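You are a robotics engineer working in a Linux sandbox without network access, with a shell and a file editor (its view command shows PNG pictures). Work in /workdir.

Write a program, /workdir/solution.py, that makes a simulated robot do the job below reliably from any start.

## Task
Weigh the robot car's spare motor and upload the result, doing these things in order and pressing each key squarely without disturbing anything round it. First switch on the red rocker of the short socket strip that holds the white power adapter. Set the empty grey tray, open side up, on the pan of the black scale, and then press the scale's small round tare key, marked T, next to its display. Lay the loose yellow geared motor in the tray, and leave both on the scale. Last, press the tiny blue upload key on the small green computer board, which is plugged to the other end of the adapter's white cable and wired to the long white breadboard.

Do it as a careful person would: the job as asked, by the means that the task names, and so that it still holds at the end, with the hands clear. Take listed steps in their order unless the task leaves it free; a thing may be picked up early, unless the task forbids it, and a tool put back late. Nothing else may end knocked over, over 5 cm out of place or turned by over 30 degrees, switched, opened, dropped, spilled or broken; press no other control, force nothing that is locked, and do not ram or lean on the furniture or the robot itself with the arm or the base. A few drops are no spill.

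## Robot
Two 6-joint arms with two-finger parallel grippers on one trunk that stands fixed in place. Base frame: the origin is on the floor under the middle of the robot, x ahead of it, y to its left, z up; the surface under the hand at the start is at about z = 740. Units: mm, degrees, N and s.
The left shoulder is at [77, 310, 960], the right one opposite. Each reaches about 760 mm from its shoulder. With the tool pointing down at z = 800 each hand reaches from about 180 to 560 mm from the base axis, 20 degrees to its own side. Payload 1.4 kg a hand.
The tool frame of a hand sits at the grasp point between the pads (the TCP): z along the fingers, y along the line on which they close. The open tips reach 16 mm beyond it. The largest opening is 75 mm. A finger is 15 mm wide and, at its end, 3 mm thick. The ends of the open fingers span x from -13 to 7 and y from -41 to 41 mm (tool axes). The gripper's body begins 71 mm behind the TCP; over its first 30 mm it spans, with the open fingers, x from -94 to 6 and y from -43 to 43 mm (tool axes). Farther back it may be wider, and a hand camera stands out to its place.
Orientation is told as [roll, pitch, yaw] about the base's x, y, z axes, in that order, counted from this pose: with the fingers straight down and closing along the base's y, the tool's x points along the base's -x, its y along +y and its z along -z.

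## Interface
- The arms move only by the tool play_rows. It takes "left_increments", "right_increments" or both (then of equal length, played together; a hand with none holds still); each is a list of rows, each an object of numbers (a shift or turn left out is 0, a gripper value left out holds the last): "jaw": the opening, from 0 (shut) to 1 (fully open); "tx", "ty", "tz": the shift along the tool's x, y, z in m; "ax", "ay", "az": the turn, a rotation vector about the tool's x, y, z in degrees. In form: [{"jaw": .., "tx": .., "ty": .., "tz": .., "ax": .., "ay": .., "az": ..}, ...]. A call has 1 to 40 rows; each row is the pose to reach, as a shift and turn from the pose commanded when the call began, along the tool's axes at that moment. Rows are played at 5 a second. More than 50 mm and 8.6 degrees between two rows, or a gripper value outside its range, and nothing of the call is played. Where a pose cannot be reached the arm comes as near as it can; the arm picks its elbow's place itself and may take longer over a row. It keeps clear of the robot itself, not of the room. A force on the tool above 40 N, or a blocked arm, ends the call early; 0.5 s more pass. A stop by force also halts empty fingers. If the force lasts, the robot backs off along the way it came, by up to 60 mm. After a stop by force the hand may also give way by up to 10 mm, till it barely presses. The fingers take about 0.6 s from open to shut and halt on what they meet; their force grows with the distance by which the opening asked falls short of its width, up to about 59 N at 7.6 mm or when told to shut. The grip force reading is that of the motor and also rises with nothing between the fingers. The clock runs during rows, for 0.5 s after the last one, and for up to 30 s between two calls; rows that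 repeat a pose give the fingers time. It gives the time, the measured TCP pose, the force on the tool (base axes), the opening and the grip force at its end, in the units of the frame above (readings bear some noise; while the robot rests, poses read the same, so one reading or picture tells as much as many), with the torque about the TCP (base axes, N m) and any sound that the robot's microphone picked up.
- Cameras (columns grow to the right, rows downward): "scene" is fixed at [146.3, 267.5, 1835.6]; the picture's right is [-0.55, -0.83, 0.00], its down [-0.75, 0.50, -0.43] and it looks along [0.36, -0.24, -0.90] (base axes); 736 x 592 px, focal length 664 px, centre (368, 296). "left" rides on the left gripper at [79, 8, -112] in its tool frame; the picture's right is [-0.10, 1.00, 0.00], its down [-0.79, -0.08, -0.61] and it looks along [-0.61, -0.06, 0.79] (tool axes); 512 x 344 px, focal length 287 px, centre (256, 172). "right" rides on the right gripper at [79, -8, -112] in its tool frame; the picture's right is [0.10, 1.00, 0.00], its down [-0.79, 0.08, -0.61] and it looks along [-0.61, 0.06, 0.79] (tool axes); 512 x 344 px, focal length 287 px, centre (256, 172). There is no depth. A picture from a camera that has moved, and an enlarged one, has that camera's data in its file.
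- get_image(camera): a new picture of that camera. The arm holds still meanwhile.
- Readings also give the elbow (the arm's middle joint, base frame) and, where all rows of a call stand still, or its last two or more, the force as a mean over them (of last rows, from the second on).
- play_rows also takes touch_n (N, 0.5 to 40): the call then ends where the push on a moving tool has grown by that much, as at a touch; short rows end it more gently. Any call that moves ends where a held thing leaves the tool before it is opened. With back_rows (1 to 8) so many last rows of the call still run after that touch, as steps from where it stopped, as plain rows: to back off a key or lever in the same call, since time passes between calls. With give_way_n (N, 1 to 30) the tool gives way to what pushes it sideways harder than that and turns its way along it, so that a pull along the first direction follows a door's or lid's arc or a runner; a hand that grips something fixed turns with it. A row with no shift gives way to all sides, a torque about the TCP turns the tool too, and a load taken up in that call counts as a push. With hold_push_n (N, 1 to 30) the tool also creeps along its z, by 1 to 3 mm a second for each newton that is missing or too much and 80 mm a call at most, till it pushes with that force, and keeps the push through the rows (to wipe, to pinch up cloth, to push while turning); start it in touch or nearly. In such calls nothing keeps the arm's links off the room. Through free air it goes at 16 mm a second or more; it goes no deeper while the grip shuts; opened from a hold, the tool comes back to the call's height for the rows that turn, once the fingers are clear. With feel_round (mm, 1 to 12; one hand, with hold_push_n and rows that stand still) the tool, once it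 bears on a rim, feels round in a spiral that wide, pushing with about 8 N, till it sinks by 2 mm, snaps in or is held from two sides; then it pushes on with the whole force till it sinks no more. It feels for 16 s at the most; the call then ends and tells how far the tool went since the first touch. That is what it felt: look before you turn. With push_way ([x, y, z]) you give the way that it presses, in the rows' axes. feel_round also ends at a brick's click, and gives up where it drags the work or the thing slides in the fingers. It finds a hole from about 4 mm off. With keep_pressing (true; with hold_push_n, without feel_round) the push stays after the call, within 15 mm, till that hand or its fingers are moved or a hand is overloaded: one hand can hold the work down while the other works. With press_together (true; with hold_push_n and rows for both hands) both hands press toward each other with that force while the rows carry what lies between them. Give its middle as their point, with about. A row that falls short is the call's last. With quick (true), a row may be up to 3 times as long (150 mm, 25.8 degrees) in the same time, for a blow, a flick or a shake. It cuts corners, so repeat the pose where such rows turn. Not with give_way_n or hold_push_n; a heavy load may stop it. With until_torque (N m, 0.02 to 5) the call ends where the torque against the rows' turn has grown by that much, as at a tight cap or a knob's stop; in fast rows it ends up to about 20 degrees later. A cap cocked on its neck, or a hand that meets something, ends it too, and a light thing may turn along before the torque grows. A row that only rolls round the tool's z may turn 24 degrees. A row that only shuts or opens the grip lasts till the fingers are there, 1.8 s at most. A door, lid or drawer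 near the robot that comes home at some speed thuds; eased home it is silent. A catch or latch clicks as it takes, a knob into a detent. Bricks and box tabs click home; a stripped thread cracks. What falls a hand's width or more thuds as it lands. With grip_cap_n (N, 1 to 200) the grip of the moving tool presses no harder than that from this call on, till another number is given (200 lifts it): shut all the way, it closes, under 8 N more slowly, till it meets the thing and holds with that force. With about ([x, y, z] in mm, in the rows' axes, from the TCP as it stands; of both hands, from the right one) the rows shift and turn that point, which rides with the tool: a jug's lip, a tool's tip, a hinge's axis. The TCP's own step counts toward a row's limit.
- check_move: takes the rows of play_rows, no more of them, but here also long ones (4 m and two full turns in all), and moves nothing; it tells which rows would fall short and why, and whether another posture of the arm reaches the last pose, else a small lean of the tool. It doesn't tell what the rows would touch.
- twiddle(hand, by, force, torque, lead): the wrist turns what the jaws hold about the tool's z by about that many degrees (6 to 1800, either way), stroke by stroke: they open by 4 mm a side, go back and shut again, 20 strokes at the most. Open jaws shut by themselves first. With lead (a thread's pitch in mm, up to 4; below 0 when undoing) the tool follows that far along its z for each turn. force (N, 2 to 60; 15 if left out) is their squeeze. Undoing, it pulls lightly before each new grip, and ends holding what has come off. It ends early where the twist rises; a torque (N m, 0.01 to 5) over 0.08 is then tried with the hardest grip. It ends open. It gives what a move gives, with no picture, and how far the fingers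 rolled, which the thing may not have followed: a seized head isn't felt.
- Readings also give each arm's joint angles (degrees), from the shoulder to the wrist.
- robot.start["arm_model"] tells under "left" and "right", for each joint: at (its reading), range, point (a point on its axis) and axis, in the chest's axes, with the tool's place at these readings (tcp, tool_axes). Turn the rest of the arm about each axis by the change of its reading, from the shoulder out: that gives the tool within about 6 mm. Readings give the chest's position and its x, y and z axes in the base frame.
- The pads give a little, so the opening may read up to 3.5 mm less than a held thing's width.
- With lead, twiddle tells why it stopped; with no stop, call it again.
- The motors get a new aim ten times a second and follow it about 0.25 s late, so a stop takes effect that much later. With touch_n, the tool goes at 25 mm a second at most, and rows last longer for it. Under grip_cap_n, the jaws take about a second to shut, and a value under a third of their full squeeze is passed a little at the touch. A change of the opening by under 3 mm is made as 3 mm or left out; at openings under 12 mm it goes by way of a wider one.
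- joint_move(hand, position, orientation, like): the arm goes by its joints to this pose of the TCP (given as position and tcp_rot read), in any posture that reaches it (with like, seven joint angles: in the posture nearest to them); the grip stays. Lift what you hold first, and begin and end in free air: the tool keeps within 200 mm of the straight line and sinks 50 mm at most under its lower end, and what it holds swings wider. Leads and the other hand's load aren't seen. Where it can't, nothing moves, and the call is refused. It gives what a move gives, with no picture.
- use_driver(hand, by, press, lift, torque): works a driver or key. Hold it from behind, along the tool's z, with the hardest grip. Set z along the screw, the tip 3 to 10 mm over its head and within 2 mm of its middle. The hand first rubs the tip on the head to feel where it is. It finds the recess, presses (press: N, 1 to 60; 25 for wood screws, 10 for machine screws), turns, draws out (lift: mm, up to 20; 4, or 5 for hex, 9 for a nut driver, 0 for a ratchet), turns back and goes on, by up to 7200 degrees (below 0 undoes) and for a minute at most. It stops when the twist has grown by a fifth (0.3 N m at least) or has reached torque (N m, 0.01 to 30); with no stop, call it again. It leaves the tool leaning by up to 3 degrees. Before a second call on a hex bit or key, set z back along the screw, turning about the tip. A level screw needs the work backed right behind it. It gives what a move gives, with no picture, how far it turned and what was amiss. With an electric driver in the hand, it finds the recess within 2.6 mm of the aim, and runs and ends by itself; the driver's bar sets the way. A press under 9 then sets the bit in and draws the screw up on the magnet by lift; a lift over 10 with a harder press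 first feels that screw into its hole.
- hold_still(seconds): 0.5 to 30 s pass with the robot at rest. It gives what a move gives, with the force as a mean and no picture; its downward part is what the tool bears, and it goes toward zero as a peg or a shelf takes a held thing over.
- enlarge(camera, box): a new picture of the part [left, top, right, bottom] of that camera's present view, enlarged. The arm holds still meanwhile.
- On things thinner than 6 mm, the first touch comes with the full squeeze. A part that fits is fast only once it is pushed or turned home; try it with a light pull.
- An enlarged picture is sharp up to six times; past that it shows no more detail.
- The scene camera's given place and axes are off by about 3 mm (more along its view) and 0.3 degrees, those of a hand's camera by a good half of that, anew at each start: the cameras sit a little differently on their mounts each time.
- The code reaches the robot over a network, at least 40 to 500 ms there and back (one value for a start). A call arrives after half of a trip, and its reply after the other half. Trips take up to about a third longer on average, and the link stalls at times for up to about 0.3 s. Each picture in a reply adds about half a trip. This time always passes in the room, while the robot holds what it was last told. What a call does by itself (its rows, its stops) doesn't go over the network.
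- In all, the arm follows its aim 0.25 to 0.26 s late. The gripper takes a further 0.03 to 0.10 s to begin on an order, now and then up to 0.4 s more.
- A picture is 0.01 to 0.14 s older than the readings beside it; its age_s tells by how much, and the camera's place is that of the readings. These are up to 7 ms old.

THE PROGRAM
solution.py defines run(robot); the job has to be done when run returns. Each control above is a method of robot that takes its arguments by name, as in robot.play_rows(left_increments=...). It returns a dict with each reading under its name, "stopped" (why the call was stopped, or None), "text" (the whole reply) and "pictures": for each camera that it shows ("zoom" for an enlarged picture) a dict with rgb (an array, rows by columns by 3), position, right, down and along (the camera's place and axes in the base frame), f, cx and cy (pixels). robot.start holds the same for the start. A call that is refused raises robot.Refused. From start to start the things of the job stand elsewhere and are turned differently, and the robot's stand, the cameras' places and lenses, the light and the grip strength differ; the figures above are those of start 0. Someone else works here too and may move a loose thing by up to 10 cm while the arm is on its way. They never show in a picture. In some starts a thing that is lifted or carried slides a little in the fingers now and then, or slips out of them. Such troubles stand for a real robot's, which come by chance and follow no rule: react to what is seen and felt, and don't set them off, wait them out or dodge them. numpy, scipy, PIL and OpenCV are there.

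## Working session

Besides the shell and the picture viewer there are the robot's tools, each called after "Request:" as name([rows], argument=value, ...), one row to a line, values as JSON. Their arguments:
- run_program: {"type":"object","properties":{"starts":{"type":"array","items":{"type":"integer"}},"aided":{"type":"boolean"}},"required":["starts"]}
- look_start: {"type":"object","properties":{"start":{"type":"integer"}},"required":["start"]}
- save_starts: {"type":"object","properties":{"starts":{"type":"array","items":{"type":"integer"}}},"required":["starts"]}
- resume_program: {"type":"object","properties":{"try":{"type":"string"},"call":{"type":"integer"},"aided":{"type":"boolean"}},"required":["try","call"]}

Start 0 reads:
time_s: 0.0
left_position: [270.0, 450.3, 1014.2]
left_tcp_rot: [0.8, 0.2, -0.1]
left_force: [-0.5, 0.2, -0.5]
left_torque: [0.02, 0.0, 0.05]
left_opening: 75.0
left_finger_force: 0.0
left_joint angles: [-30.2, 5.2, 0.0, 91.4, 83.1, 90.8, -30.2]
left_elbow: [97.9, 322.0, 1222.8]
right_position: [304.3, -134.5, 1014.8]
right_tcp_rot: [0.5, 0.1, 0.4]
right_force: [0.3, 0.2, -0.3]
right_torque: [0.01, 0.01, 0.0]
right_opening: 75.0
right_finger_force: 0.0
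right_joint angles: [29.7, 13.7, 0.0, 81.3, 84.8, 89.5, 29.3]
right_elbow: [132.2, -259.0, 1217.0]
chest position: [0.1, -0.2, 960.2]
chest axes: [[1.0, -0.0002, 0.0], [0.0002, 1.0, 0.0], [0.0, 0.0, 1.0]]
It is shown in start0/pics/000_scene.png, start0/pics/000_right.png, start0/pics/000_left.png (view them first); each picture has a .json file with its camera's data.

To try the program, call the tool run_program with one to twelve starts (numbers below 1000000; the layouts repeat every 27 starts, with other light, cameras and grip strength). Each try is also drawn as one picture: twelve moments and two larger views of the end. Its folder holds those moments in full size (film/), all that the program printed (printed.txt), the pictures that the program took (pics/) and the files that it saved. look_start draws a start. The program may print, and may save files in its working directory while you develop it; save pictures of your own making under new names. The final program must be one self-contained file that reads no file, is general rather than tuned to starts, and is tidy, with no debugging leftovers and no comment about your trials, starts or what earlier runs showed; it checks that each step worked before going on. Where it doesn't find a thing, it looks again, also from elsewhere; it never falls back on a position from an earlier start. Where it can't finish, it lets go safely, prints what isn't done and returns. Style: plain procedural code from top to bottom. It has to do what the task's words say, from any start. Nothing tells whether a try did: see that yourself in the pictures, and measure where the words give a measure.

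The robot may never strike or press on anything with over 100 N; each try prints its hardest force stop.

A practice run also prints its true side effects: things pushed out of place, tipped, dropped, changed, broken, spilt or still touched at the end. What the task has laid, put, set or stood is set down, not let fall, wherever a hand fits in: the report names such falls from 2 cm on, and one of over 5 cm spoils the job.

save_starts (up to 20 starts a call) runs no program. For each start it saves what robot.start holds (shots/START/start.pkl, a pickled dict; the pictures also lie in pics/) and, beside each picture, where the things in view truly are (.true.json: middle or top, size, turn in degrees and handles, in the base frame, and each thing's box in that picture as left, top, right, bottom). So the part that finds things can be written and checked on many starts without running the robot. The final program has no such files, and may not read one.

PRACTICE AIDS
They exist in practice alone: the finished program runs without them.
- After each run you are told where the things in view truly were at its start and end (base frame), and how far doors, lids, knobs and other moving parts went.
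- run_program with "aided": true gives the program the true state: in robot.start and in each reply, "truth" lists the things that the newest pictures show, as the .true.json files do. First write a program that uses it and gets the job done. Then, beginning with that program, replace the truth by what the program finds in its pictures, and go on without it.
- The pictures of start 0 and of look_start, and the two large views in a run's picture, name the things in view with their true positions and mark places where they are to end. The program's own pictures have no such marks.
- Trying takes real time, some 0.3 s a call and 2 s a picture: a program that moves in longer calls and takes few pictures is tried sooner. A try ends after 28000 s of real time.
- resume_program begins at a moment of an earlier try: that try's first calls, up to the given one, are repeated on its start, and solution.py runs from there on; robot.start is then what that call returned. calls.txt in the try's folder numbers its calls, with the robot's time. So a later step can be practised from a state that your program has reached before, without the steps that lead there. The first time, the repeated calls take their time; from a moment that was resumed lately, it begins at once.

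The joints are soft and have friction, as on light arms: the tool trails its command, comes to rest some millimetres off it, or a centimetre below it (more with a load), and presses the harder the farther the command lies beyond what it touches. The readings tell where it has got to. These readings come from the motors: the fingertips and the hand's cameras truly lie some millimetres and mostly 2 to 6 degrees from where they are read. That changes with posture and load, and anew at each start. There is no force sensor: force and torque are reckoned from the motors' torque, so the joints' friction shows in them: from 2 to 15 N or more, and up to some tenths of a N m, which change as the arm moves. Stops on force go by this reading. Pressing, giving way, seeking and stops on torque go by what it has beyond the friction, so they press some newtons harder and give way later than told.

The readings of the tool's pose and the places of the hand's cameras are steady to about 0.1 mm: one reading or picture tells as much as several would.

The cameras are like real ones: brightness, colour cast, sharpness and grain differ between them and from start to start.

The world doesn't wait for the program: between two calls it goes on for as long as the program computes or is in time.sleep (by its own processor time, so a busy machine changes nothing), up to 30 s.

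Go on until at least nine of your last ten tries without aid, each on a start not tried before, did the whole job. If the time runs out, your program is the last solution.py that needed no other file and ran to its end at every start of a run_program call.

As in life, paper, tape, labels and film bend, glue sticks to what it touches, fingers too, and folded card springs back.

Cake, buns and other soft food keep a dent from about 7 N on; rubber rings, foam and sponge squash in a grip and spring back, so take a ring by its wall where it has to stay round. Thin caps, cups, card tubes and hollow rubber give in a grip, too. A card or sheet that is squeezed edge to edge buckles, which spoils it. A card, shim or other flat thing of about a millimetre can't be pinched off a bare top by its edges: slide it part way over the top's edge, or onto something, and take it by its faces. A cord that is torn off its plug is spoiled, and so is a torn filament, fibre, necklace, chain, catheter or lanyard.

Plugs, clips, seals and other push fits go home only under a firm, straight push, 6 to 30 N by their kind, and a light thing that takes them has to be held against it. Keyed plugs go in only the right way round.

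```bash
cd /workdir; ls -laR . | head -50; cat start0/pics/*.json; nproc; free -g; python3 -c "import numpy, scipy, cv2, PIL; print(numpy.__version__, scipy.__version__, cv2.__version__, PIL.__version__)"; python3 --version; pip list 2>/dev/null
```

```text
.:
total 16
drwxr-xr-x  4 agent agent 4096 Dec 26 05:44 .
drwxr-xr-x 22 root  root  4096 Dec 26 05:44 ..
drwxr-xr-x  2 agent agent 4096 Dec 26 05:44 pics
drwxr-xr-x  3 agent agent 4096 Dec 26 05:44 start0

./pics:
total 8
drwxr-xr-x 2 agent agent 4096 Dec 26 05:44 .
drwxr-xr-x 4 agent agent 4096 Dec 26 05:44 ..

./start0:
total 12
drwxr-xr-x 3 agent agent 4096 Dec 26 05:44 .
drwxr-xr-x 4 agent agent 4096 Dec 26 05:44 ..
drwxr-xr-x 2 agent agent 4096 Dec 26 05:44 pics

./start0/pics:
total 1080
drwxr-xr-x 2 agent agent   4096 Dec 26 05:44 .
drwxr-xr-x 3 agent agent   4096 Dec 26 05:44 ..
-rw-r--r-- 1 agent agent    196 Jan  1  1970 000_left.json
-rw-r--r-- 1 agent agent 198892 Jan  1  1970 000_left.png
-rw-r--r-- 1 agent agent    196 Jan  1  1970 000_right.json
-rw-r--r-- 1 agent agent 209966 Jan  1  1970 000_right.png
-rw-r--r-- 1 agent agent    196 Jan  1  1970 000_scene.json
-rw-r--r-- 1 agent agent 668216 Jan  1  1970 000_scene.png
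{"position": [191.7, 456.6, 1127.6], "right": [0.0981, 0.9951, 0.0136], "down": [0.7882, -0.086, 0.6094], "along": [0.6075, -0.0491, -0.7928], "f": 286.8, "cx": 256.0, "cy": 172.0, "age_s": 0.026}{"position": [225.9, -143.2, 1126.7], "right": [-0.1039, 0.9946, 0.009], "down": [0.7867, 0.0766, 0.6125], "along": [0.6085, 0.0708, -0.7904], "f": 286.8, "cx": 256.0, "cy": 172.0, "age_s": 0.037}{"position": [146.3, 267.5, 1835.6], "right": [-0.5502, -0.835, 0.0], "down": [-0.7522, 0.4957, -0.4341], "along": [0.3625, -0.2388, -0.9009], "f": 663.6, "cx": 368.0, "cy": 296.0, "age_s": 0.031}2
               total        used        free      shared  buff/cache   available
Mem:               3           0           3           0           0           3
Swap:              0           0           0
2.3.5 1.16.1 4.12.0 12.3.0
Python 3.13.15
```

View /workdir/start0/pics/000_scene.png

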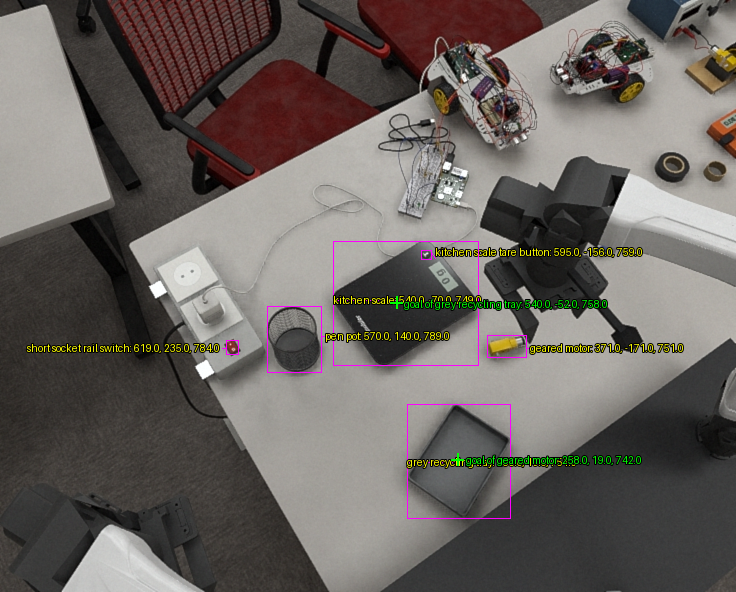

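View /workdir/start0/pics/000_right.png

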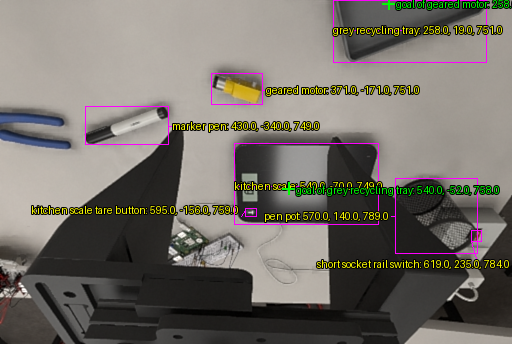

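View /workdir/start0/pics/000_left.png

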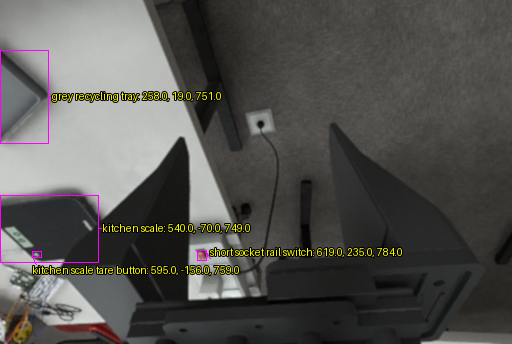

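Request:
save_starts(starts=[0,1,2,3,4,5,6,7,8,9,10,11,12,13,14,15,16,17,18,19])

```text
shots/0: start.pkl, pics/000_scene.true.json, pics/000_right.true.json, pics/000_left.true.json
shots/1: start.pkl, pics/000_scene.true.json, pics/000_right.true.json, pics/000_left.true.json
shots/2: start.pkl, pics/000_scene.true.json, pics/000_right.true.json, pics/000_left.true.json
shots/3: start.pkl, pics/000_scene.true.json, pics/000_right.true.json, pics/000_left.true.json
shots/4: start.pkl, pics/000_scene.true.json, pics/000_right.true.json, pics/000_left.true.json
shots/5: start.pkl, pics/000_scene.true.json, pics/000_right.true.json, pics/000_left.true.json
shots/6: start.pkl, pics/000_scene.true.json, pics/000_right.true.json, pics/000_left.true.json
shots/7: start.pkl, pics/000_scene.true.json, pics/000_right.true.json, pics/000_left.true.json
shots/8: start.pkl, pics/000_scene.true.json, pics/000_right.true.json, pics/000_left.true.json
shots/9: start.pkl, pics/000_scene.true.json, pics/000_right.true.json, pics/000_left.true.json
shots/10: start.pkl, pics/000_scene.true.json, pics/000_right.true.json, pics/000_left.true.json
shots/11: start.pkl, pics/000_scene.true.json, pics/000_right.true.json, pics/000_left.true.json
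shots/12: start.pkl, pics/000_scene.true.json, pics/000_right.true.json, pics/000_left.true.json
shots/13: start.pkl, pics/000_scene.true.json, pics/000_right.true.json, pics/000_left.true.json
shots/14: start.pkl, pics/000_scene.true.json, pics/000_right.true.json, pics/000_left.true.json
shots/15: start.pkl, pics/000_scene.true.json, pics/000_right.true.json, pics/000_left.true.json
shots/16: start.pkl, pics/000_scene.true.json, pics/000_right.true.json, pics/000_left.true.json
shots/17: start.pkl, pics/000_scene.true.json, pics/000_right.true.json, pics/000_left.true.json
shots/18: start.pkl, pics/000_scene.true.json, pics/000_right.true.json, pics/000_left.true.json
shots/19: start.pkl, pics/000_scene.true.json, pics/000_right.true.json, pics/000_left.true.json
```

Request:
save_starts(starts=[20,21,22,23,24,25,26,27,28,29,30,31,32,33,34,35,36,37,38,39])

```text
shots/20: start.pkl, pics/000_scene.true.json, pics/000_right.true.json, pics/000_left.true.json
shots/21: start.pkl, pics/000_scene.true.json, pics/000_right.true.json, pics/000_left.true.json
shots/22: start.pkl, pics/000_scene.true.json, pics/000_right.true.json, pics/000_left.true.json
shots/23: start.pkl, pics/000_scene.true.json, pics/000_right.true.json, pics/000_left.true.json
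shots/24: start.pkl, pics/000_scene.true.json, pics/000_right.true.json, pics/000_left.true.json
shots/25: start.pkl, pics/000_scene.true.json, pics/000_right.true.json, pics/000_left.true.json
shots/26: start.pkl, pics/000_scene.true.json, pics/000_right.true.json, pics/000_left.true.json
shots/27: start.pkl, pics/000_scene.true.json, pics/000_right.true.json, pics/000_left.true.json
shots/28: start.pkl, pics/000_scene.true.json, pics/000_right.true.json, pics/000_left.true.json
shots/29: start.pkl, pics/000_scene.true.json, pics/000_right.true.json, pics/000_left.true.json
shots/30: start.pkl, pics/000_scene.true.json, pics/000_right.true.json, pics/000_left.true.json
shots/31: start.pkl, pics/000_scene.true.json, pics/000_right.true.json, pics/000_left.true.json
shots/32: start.pkl, pics/000_scene.true.json, pics/000_right.true.json, pics/000_left.true.json
shots/33: start.pkl, pics/000_scene.true.json, pics/000_right.true.json, pics/000_left.true.json
shots/34: start.pkl, pics/000_scene.true.json, pics/000_right.true.json, pics/000_left.true.json
shots/35: start.pkl, pics/000_scene.true.json, pics/000_right.true.json, pics/000_left.true.json
shots/36: start.pkl, pics/000_scene.true.json, pics/000_right.true.json, pics/000_left.true.json
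shots/37: start.pkl, pics/000_scene.true.json, pics/000_right.true.json, pics/000_left.true.json
shots/38: start.pkl, pics/000_scene.true.json, pics/000_right.true.json, pics/000_left.true.json
shots/39: start.pkl, pics/000_scene.true.json, pics/000_right.true.json, pics/000_left.true.json
```

```bash
cd /workdir; cat shots/0/pics/000_scene.true.json; echo; cat shots/0/pics/000_right.true.json; echo; python3 -c "
import pickle,pprint
s=pickle.load(open('shots/0/start.pkl','rb'))
for k,v in s.items():
    if k=='pictures':
        for c,p in v.items(): print(c,{a:(b.shape if a=='rgb' else b) for a,b in p.items()})
    else: print(k, pprint.pformat(v,width=200))
"
```

```text
{"time_s": 0.0, "things": [{"name": "short socket rail switch", "centre": [619.0, 235.0, 784.0], "handles": [[619.0, 235.0, 787.0]], "moves": "turns", "axis": [0.0, 1.0, 0.0], "pivot": [620.0, 235.0, 782.0], "now": -12.0, "shut_open": [-12.0, 12.0], "box": [226, 340, 238, 354]}, {"name": "grey recycling tray", "centre": [258.0, 19.0, 751.0], "size": [150.0, 110.0, 22.0], "yaw": 112.0, "tilt": 0, "foot_top_z": [740.0, 762.0], "box": [407, 404, 510, 518]}, {"name": "kitchen scale pan", "top": [540.0, -52.0, 758.0], "size": [146.0, 140.0], "yaw": 0.0}, {"name": "kitchen scale tare button", "centre": [595.0, -156.0, 759.0], "handles": [[595.0, -156.0, 761.0]], "moves": "slides", "axis": [0.0, 0.0, -1.0], "now": -0.0, "shut_open": [0.0, 2.0], "box": [421, 250, 431, 259]}, {"name": "geared motor", "centre": [371.0, -171.0, 751.0], "size": [18.0, 64.0, 22.0], "yaw": -18.0, "tilt": 0, "foot_top_z": [740.0, 762.0], "box": [487, 335, 526, 357]}, {"name": "grey recycling tray floor", "top": [258.0, 19.0, 742.0], "size": [136.0, 96.0], "yaw": 112.0}, {"name": "marker pen", "centre": [430.0, -340.0, 749.0], "size":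 [135.0, 20.0, 18.0], "yaw": -70.0, "tilt": 0, "foot_top_z": [740.0, 758.0]}, {"name": "kitchen scale", "centre": [540.0, -70.0, 749.0], "size": [170.0, 220.0, 18.0], "yaw": 0.0, "tilt": 0, "foot_top_z": [740.0, 758.0], "box": [333, 241, 478, 365]}, {"name": "pen pot", "centre": [570.0, 140.0, 789.0], "size": [80.0, 80.0, 98.0], "yaw": -90.0, "tilt": 0, "foot_top_z": [740.0, 838.0], "box": [267, 306, 321, 372]}]}
{"time_s": 0.0, "things": [{"name": "short socket rail switch", "centre": [619.0, 235.0, 784.0], "handles": [[619.0, 235.0, 787.0]], "moves": "turns", "axis": [0.0, 1.0, 0.0], "pivot": [620.0, 235.0, 782.0], "now": -12.0, "shut_open": [-12.0, 12.0], "box": [471, 230, 481, 241]}, {"name": "grey recycling tray", "centre": [258.0, 19.0, 751.0], "size": [150.0, 110.0, 22.0], "yaw": 112.0, "tilt": 0, "foot_top_z": [740.0, 762.0], "box": [333, 0, 486, 62]}, {"name": "kitchen scale pan", "top": [540.0, -52.0, 758.0], "size": [146.0, 140.0], "yaw": 0.0}, {"name": "kitchen scale tare button", "centre": [595.0, -156.0, 759.0], "handles": [[595.0, -156.0, 761.0]], "moves": "slides", "axis": [0.0, 0.0, -1.0], "now": -0.0, "shut_open": [0.0, 2.0], "box": [245, 208, 256, 216]}, {"name": "geared motor", "centre": [371.0, -171.0, 751.0], "size": [18.0, 64.0, 22.0], "yaw": -18.0, "tilt": 0, "foot_top_z": [740.0, 762.0], "box": [211, 73, 262, 104]}, {"name": "grey recycling tray floor", "top": [258.0, 19.0, 742.0], "size": [136.0, 96.0], "yaw": 112.0}, {"name": "marker pen", "centre": [430.0, -340.0, 749.0], "size": [135.0, 20.0, 18.0], "yaw": -70.0, "tilt": 0, "foot_top_z": [740.0, 758.0], "box": [85, 106, 168, 144]}, {"name": "kitchen scale", "centre": [540.0, -70.0, 749.0], "size": [170.0, 220.0, 18.0], "yaw": 0.0, "tilt": 0, "foot_top_z": [740.0, 758.0], "box": [234, 143, 378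, 224]}, {"name": "pen pot", "centre": [570.0, 140.0, 789.0], "size": [80.0, 80.0, 98.0], "yaw": -90.0, "tilt": 0, "foot_top_z": [740.0, 838.0], "box": [395, 178, 477, 253]}]}
stopped None
text ('time_s: 0.0\n'
 'left_position: [270.0, 450.3, 1014.2]\n'
 'left_tcp_rot: [0.8, 0.2, -0.1]\n'
 'left_force: [-0.5, 0.2, -0.5]\n'
 'left_torque: [0.02, 0.0, 0.05]\n'
 'left_opening: 75.0\n'
 'left_finger_force: 0.0\n'
 'left_joint angles: [-30.2, 5.2, 0.0, 91.4, 83.1, 90.8, -30.2]\n'
 'left_elbow: [97.9, 322.0, 1222.8]\n'
 'right_position: [304.3, -134.5, 1014.8]\n'
 'right_tcp_rot: [0.5, 0.1, 0.4]\n'
 'right_force: [0.3, 0.2, -0.3]\n'
 'right_torque: [0.01, 0.01, 0.0]\n'
 'right_opening: 75.0\n'
 'right_finger_force: 0.0\n'
 'right_joint angles: [29.7, 13.7, 0.0, 81.3, 84.8, 89.5, 29.3]\n'
 'right_elbow: [132.2, -259.0, 1217.0]\n'
 'chest position: [0.1, -0.2, 960.2]\n'
 'chest axes: [[1.0, -0.0002, 0.0], [0.0002, 1.0, 0.0], [0.0, 0.0, 1.0]]')
time_s 0.0
left_position [270.0, 450.3, 1014.2]
left_tcp_rot [0.8, 0.2, -0.1]
left_force [-0.5, 0.2, -0.5]
left_torque [0.02, 0.0, 0.05]
left_opening 75.0
left_finger_force 0.0
left_joint angles [-30.2, 5.2, 0.0, 91.4, 83.1, 90.8, -30.2]
left_elbow [97.9, 322.0, 1222.8]
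right_position [304.3, -134.5, 1014.8]
right_tcp_rot [0.5, 0.1, 0.4]
right_force [0.3, 0.2, -0.3]
right_torque [0.01, 0.01, 0.0]
right_opening 75.0
right_finger_force 0.0
right_joint angles [29.7, 13.7, 0.0, 81.3, 84.8, 89.5, 29.3]
right_elbow [132.2, -259.0, 1217.0]
chest position [0.1, -0.2, 960.2]
chest axes [[1.0, -0.0002, 0.0], [0.0002, 1.0, 0.0], [0.0, 0.0, 1.0]]
scene {'position': array([ 146.3,  267.5, 1835.6]), 'right': array([-0.5502, -0.835 ,  0.    ]), 'down': array([-0.7522,  0.4957, -0.4341]), 'along': array([ 0.3625, -0.2388, -0.9009]), 'f': 663.6, 'cx': 368.0, 'cy': 296.0, 'age_s': 0.031, 'rgb': (592, 736, 3)}
right {'position': array([ 225.9, -143.2, 1126.7]), 'right': array([-0.1039,  0.9946,  0.009 ]), 'down': array([0.7867, 0.0766, 0.6125]), 'along': array([ 0.6085,  0.0708, -0.7904]), 'f': 286.8, 'cx': 256.0, 'cy': 172.0, 'age_s': 0.037, 'rgb': (344, 512, 3)}
left {'position': array([ 191.7,  456.6, 1127.6]), 'right': array([0.0981, 0.9951, 0.0136]), 'down': array([ 0.7882, -0.086 ,  0.6094]), 'along': array([ 0.6075, -0.0491, -0.7928]), 'f': 286.8, 'cx': 256.0, 'cy': 172.0, 'age_s': 0.026, 'rgb': (344, 512, 3)}
arm_model {'left': {'at': [-30.19, 5.2, 0.0, 91.41, 83.13, 90.77, -30.24],
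          'axis': [[0.0, 0.0, -1.0], [-0.5029, 0.8643, 0.0], [0.0, 0.0, 0.0], [-0.5029, 0.8643, 0.0], [-0.5029, 0.8643, 0.0], [0.8643, 0.5029, 0.0045], [0.0029, -0.0139, 0.9999]],
          'point': [[60.0, 300.0, -40.9], [77.3, 310.0, 0.0], [77.3, 310.0, 0.0], [98.0, 322.1, 262.9], [314.3, 447.9, 294.3], [348.7, 468.0, 220.5], [314.5, 448.6, 185.0]],
          'range': [[-148.0, 173.0], [-88.0, 118.0], [0.0, 0.0], [2.0, 175.0], [-88.0, 88.0], [2.0, 178.0], [-118.0, 118.0]],
          'slides': [False, False, False, False, False, False, False],
          'tcp': [270.1, 450.5, 54.2],
          'tool_axes': [[-1.0, 0.0007, 0.0029], [0.0007, 0.9999, 0.0139], [-0.0029, 0.0139, -0.9999]]},
 'right': {'at': [29.68, 13.69, 0.0, 81.32, 84.79, 89.51, 29.3],
           'axis': [[0.0, 0.0, 1.0], [-0.4951, 0.8688, 0.0], [0.0, 0.0, 0.0], [-0.4951, 0.8688, 0.0], [-0.4951, 0.8688, 0.0], [-0.8688, -0.4951, -0.0035], [-0.0011, 0.0091, -1.0]],
           'point': [[60.0, -300.0, -40.9], [77.4, -290.1, 0.0], [77.4, -290.1, 0.0], [131.6, -259.2, 256.5], [348.2, -135.7, 294.9], [382.8, -116.1, 221.0], [348.4, -135.3, 185.6]],
           'range': [[-148.0, 173.0], [-88.0, 118.0], [0.0, 0.0], [2.0, 175.0], [-88.0, 88.0], [2.0, 178.0], [-118.0, 118.0]],
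           'slides': [False, False, False, False, False, False, False],
           'tcp': [304.3, -134.4, 54.7],
           'tool_axes': [[-1.0, -0.0066, 0.0011], [-0.0066, 0.9999, 0.0091], [-0.0011, 0.0091, -1.0]]}}
```

```bash
cd /workdir; mkdir -p dev; python3 -c "
from PIL import Image, ImageDraw
import pickle
for g in range(5):
    W=Image.new('RGB',(736*3,592*2))
    for i in range(6):
        n=g*6+i
        s=pickle.load(open(f'shots/{n}/start.pkl','rb'))
        im=Image.fromarray(s['pictures']['scene']['rgb']); ImageDraw.Draw(im).text((5,5),str(n),fill=(255,255,0))
        W.paste(im,((i%3)*736,(i//3)*592))
    W.save(f'dev/m{g}.png')
"
```

```text
(no output)
```

View /workdir/dev/m0.png

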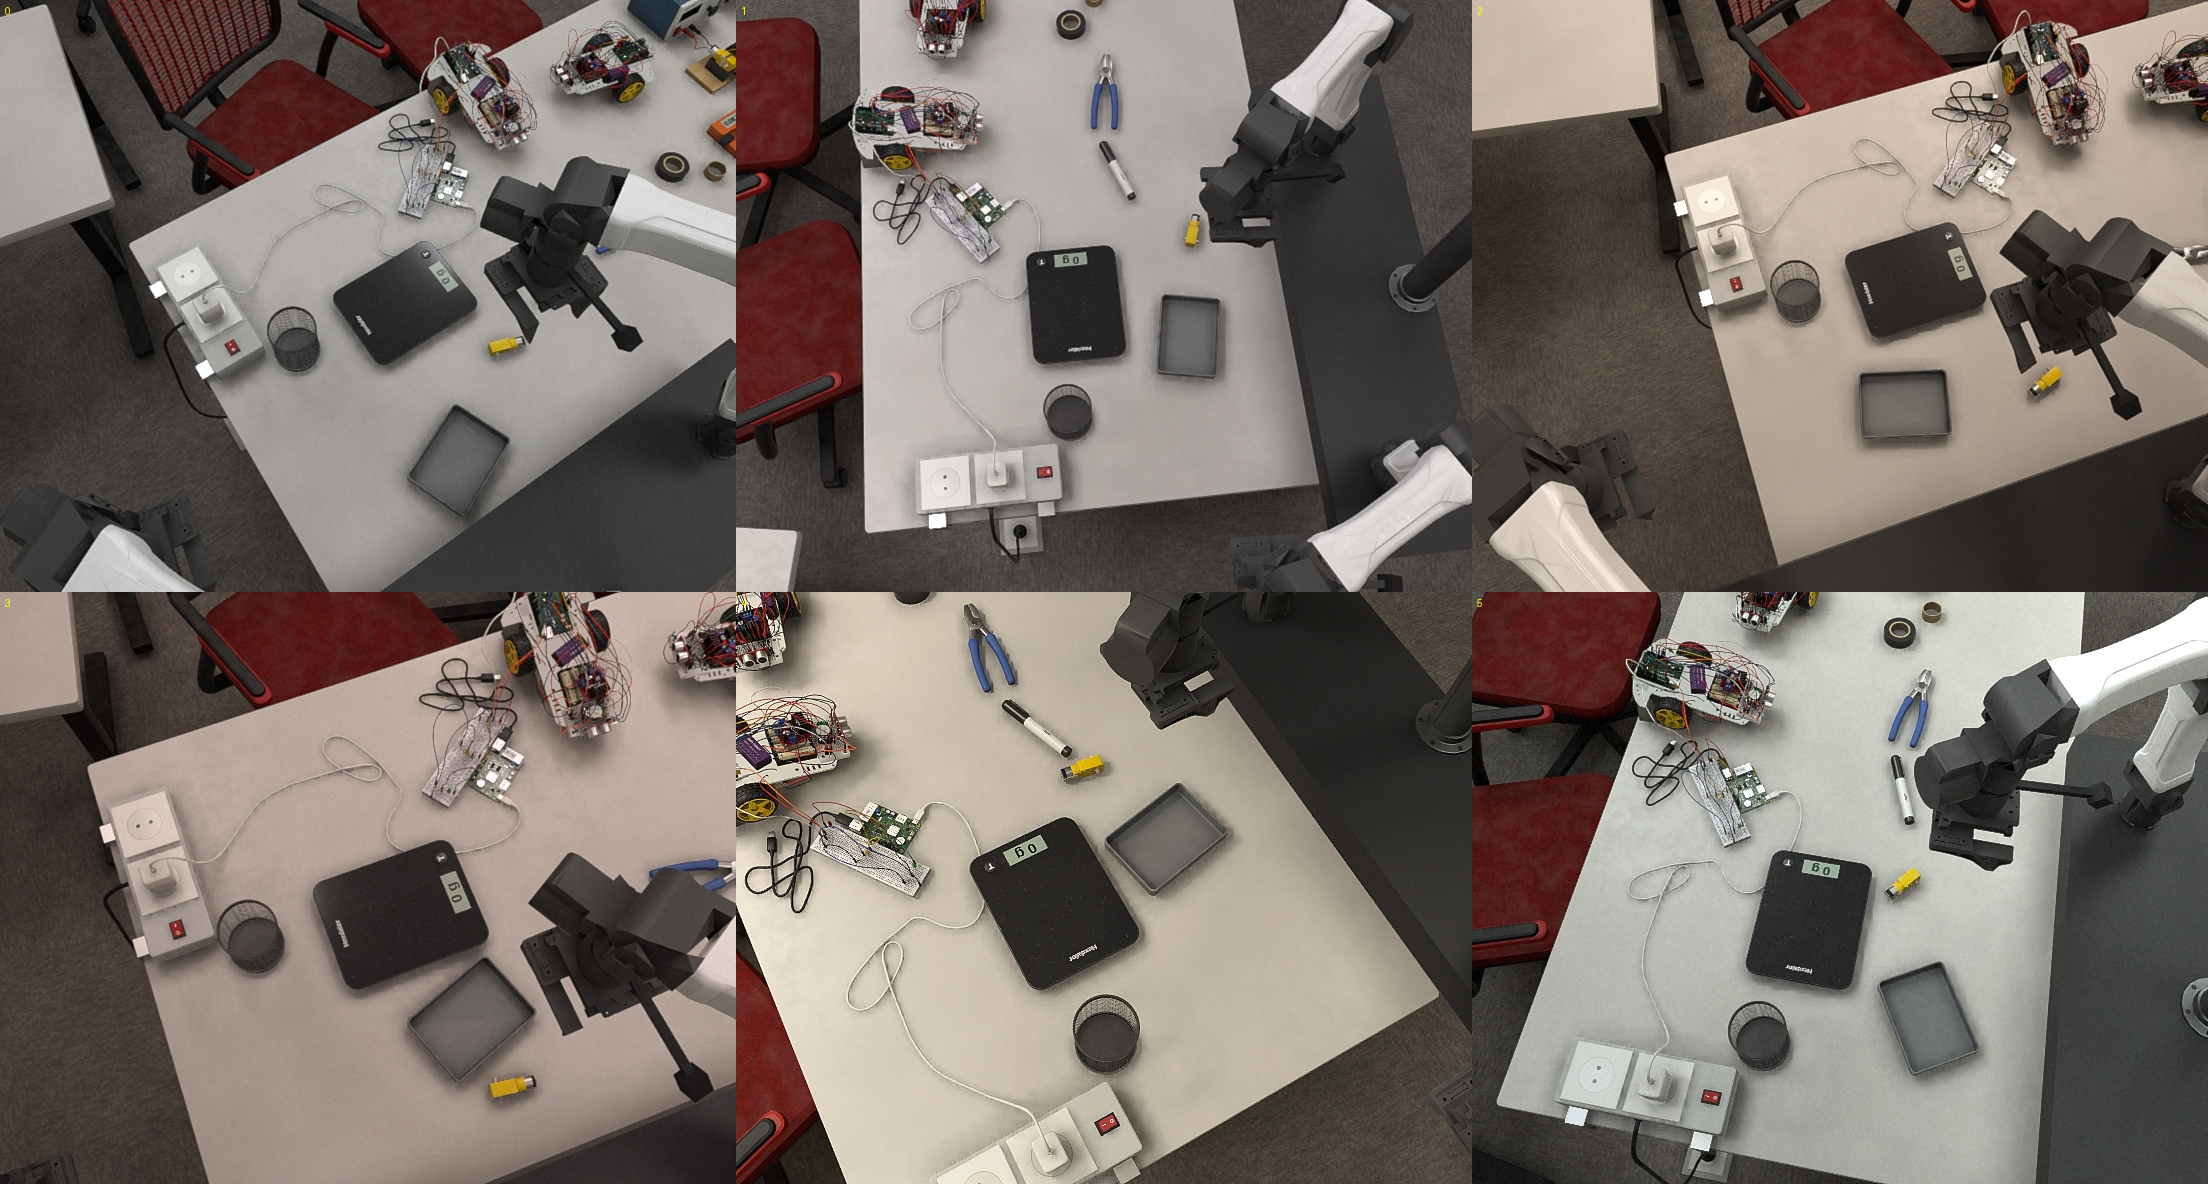

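```bash
cd /workdir; python3 -c "
import json,pickle,numpy as np
for n in range(40):
    T={}
    for c in ('scene','right','left'):
        for t in json.load(open(f'shots/{n}/pics/000_{c}.true.json'))['things']: T.setdefault(t['name'],t)
    s=pickle.load(open(f'shots/{n}/start.pkl','rb'))
    def f(k):
        t=T.get(k)
        if not t: return '-'
        p=t.get('centre',t.get('top'))
        return '%d,%d,%d'%tuple(p)+('/%d'%t['yaw'] if 'yaw' in t else '')+('/ax%.2f,%.2f'%tuple(t['axis'][:2]) if t.get('moves')=='turns' else '')
    print(n,'sw',f('short socket rail switch'),'tray',f('grey recycling tray'),'pan',f('kitchen scale pan'),'tare',f('kitchen scale tare button'),'mot',f('geared motor'),'pot',f('pen pot'),'pen',f('marker pen'),[k for k in T if k not in ('short socket rail switch','grey recycling tray','kitchen scale pan','kitchen scale tare button','geared motor','pen pot','marker pen','grey recycling tray floor','kitchen scale')])
"
```

```text
0 sw 619,235,784/ax0.00,1.00 tray 258,19,751/112 pan 540,-52,758/0 tare 595,-156,759 mot 371,-171,751/-18 pot 570,140,789/-90 pen 430,-340,749/-70 []
1 sw 619,235,784/ax0.00,1.00 tray 339,14,751/79 pan 540,-52,758/0 tare 595,-156,759 mot 301,-195,751/-19 pot - pen 430,-340,749/-70 []
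2 sw 619,235,784/ax0.00,1.00 tray 336,25,751/74 pan 540,-52,758/0 tare 595,-156,759 mot 295,-215,751/-160 pot - pen 430,-340,749/-70 []
3 sw 619,285,784/ax0.00,1.00 tray 364,-58,751/110 pan 540,-2,758/0 tare 595,-106,759 mot 260,-75,751/-8 pot - pen 430,-290,749/-70 ['pliers']
4 sw 619,235,784/ax0.00,1.00 tray 351,-79,751/12 pan 540,-52,758/0 tare 595,-156,759 mot 404,-240,751/82 pot - pen 430,-340,749/-70 []
5 sw 619,235,784/ax0.00,1.00 tray 333,56,751/-60 pan 540,-52,758/0 tare 595,-156,759 mot 403,-157,751/141 pot 570,140,789/-90 pen 430,-340,749/-70 []
6 sw 619,285,784/ax0.00,1.00 tray 256,76,751/78 pan 540,-2,758/0 tare 595,-106,759 mot 492,-166,751/87 pot - pen 430,-290,749/-70 ['pliers']
7 sw 619,285,784/ax0.00,1.00 tray 258,74,751/-5 pan 540,-2,758/0 tare 595,-106,759 mot 394,-121,751/-158 pot - pen 430,-290,749/-70 ['pliers', 'computer power plug']
8 sw 619,235,784/ax0.00,1.00 tray 331,38,751/31 pan 540,-52,758/0 tare 595,-156,759 mot 311,-321,751/-57 pot - pen 430,-340,749/-70 ['pliers']
9 sw 619,235,784/ax0.00,1.00 tray 313,39,751/142 pan 540,-52,758/0 tare 595,-156,759 mot 310,-224,751/-113 pot - pen 430,-340,749/-70 []
10 sw 619,235,784/ax0.00,1.00 tray 319,-38,751/-166 pan 540,-52,758/0 tare 595,-156,759 mot 267,-223,751/9 pot 570,140,789/-90 pen 430,-340,749/-70 []
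11 sw 619,235,784/ax0.00,1.00 tray 364,-99,751/80 pan 540,-52,758/0 tare 595,-156,759 mot 501,-227,751/-149 pot - pen 430,-340,749/-70 []
12 sw 619,235,784/ax0.00,1.00 tray 322,-134,751/63 pan 540,-52,758/0 tare 595,-156,759 mot 451,-222,751/-129 pot - pen 430,-340,749/-70 ['pliers', 'computer power plug', 'jumper wire']
13 sw 619,285,784/ax0.00,1.00 tray 262,-48,751/88 pan 540,-2,758/0 tare 595,-106,759 mot 410,-155,751/59 pot - pen 430,-290,749/-70 []
14 sw 619,285,784/ax0.00,1.00 tray 304,47,751/125 pan 540,-2,758/0 tare 595,-106,759 mot 223,-195,751/130 pot - pen 430,-290,749/-70 ['pliers', 'computer power plug']
15 sw 619,235,784/ax0.00,1.00 tray 266,-3,751/-124 pan 540,-52,758/0 tare 595,-156,759 mot 283,-212,751/141 pot - pen 430,-340,749/-70 []
16 sw 619,235,784/ax0.00,1.00 tray 256,-37,751/-91 pan 540,-52,758/0 tare 595,-156,759 mot 224,-220,751/-131 pot - pen 430,-340,749/-70 []
17 sw 619,235,784/ax0.00,1.00 tray 331,-3,751/131 pan 540,-52,758/0 tare 595,-156,759 mot 312,-278,751/79 pot - pen 430,-340,749/-70 []
18 sw 619,235,784/ax0.00,1.00 tray 253,-84,751/-41 pan 540,-52,758/0 tare 595,-156,759 mot 333,-210,751/71 pot - pen 430,-340,749/-70 []
19 sw 619,285,784/ax0.00,1.00 tray 269,22,751/-115 pan 540,-2,758/0 tare 595,-106,759 mot 356,-124,751/48 pot - pen 430,-290,749/-70 ['pliers', 'computer power plug']
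20 sw 619,285,784/ax0.00,1.00 tray 264,75,751/-145 pan 540,-2,758/0 tare 595,-106,759 mot 246,-87,751/-175 pot - pen 430,-290,749/-70 []
21 sw 619,235,784/ax0.00,1.00 tray 349,61,751/105 pan 540,-52,758/0 tare 595,-156,759 mot 307,-181,751/52 pot - pen 430,-340,749/-70 []
22 sw 619,235,784/ax0.00,1.00 tray 279,-36,751/153 pan 540,-52,758/0 tare 595,-156,759 mot 241,-240,751/-155 pot - pen 430,-340,749/-70 []
23 sw 619,285,784/ax0.00,1.00 tray 296,72,751/111 pan 540,-2,758/0 tare 595,-106,759 mot 372,-127,751/96 pot - pen 430,-290,749/-70 []
24 sw 619,285,784/ax0.00,1.00 tray 289,18,751/172 pan 540,-2,758/0 tare 595,-106,759 mot 362,-200,751/-158 pot - pen 430,-290,749/-70 ['pliers']
25 sw 669,185,784/ax0.00,1.00 tray 399,-4,751/-2 pan 590,-102,758/0 tare 645,-206,759 mot 309,-240,751/-34 pot - pen 480,-390,749/-70 ['pliers']
26 sw 619,235,784/ax0.00,1.00 tray 347,-23,751/-90 pan 540,-52,758/0 tare 595,-156,759 mot 291,-150,751/156 pot 570,140,789/-90 pen 430,-340,749/-70 []
27 sw 619,235,784/ax0.00,1.00 tray 258,19,751/112 pan 540,-52,758/0 tare 595,-156,759 mot 371,-171,751/-18 pot - pen 430,-340,749/-70 ['pliers']
28 sw 619,235,784/ax0.00,1.00 tray 339,14,751/79 pan 540,-52,758/0 tare 595,-156,759 mot 301,-195,751/-19 pot - pen 430,-340,749/-70 []
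29 sw 619,235,784/ax0.00,1.00 tray 336,25,751/74 pan 540,-52,758/0 tare 595,-156,759 mot 295,-215,751/-160 pot - pen 430,-340,749/-70 []
30 sw 619,285,784/ax0.00,1.00 tray 364,-58,751/110 pan 540,-2,758/0 tare 595,-106,759 mot 260,-75,751/-8 pot - pen 430,-290,749/-70 []
31 sw 619,235,784/ax0.00,1.00 tray 351,-79,751/12 pan 540,-52,758/0 tare 595,-156,759 mot 404,-240,751/82 pot - pen 430,-340,749/-70 []
32 sw 619,235,784/ax0.00,1.00 tray 333,56,751/-60 pan 540,-52,758/0 tare 595,-156,759 mot 403,-157,751/141 pot - pen 430,-340,749/-70 []
33 sw 619,285,784/ax0.00,1.00 tray 256,76,751/78 pan 540,-2,758/0 tare 595,-106,759 mot 492,-166,751/87 pot - pen 430,-290,749/-70 ['pliers']
34 sw 619,285,784/ax0.00,1.00 tray 258,74,751/-5 pan 540,-2,758/0 tare 595,-106,759 mot 394,-121,751/-158 pot - pen 430,-290,749/-70 []
35 sw 619,235,784/ax0.00,1.00 tray 331,38,751/31 pan 540,-52,758/0 tare 595,-156,759 mot 311,-321,751/-57 pot - pen 430,-340,749/-70 ['pliers']
36 sw 619,235,784/ax0.00,1.00 tray 313,39,751/142 pan 540,-52,758/0 tare 595,-156,759 mot 310,-224,751/-113 pot - pen 430,-340,749/-70 []
37 sw 619,235,784/ax0.00,1.00 tray 319,-38,751/-166 pan 540,-52,758/0 tare 595,-156,759 mot 267,-223,751/9 pot 570,140,789/-90 pen 430,-340,749/-70 []
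38 sw 619,235,784/ax0.00,1.00 tray 364,-99,751/80 pan 540,-52,758/0 tare 595,-156,759 mot 501,-227,751/-149 pot - pen 430,-340,749/-70 []
39 sw 619,235,784/ax0.00,1.00 tray 322,-134,751/63 pan 540,-52,758/0 tare 595,-156,759 mot 451,-222,751/-129 pot - pen 430,-340,749/-70 []
```

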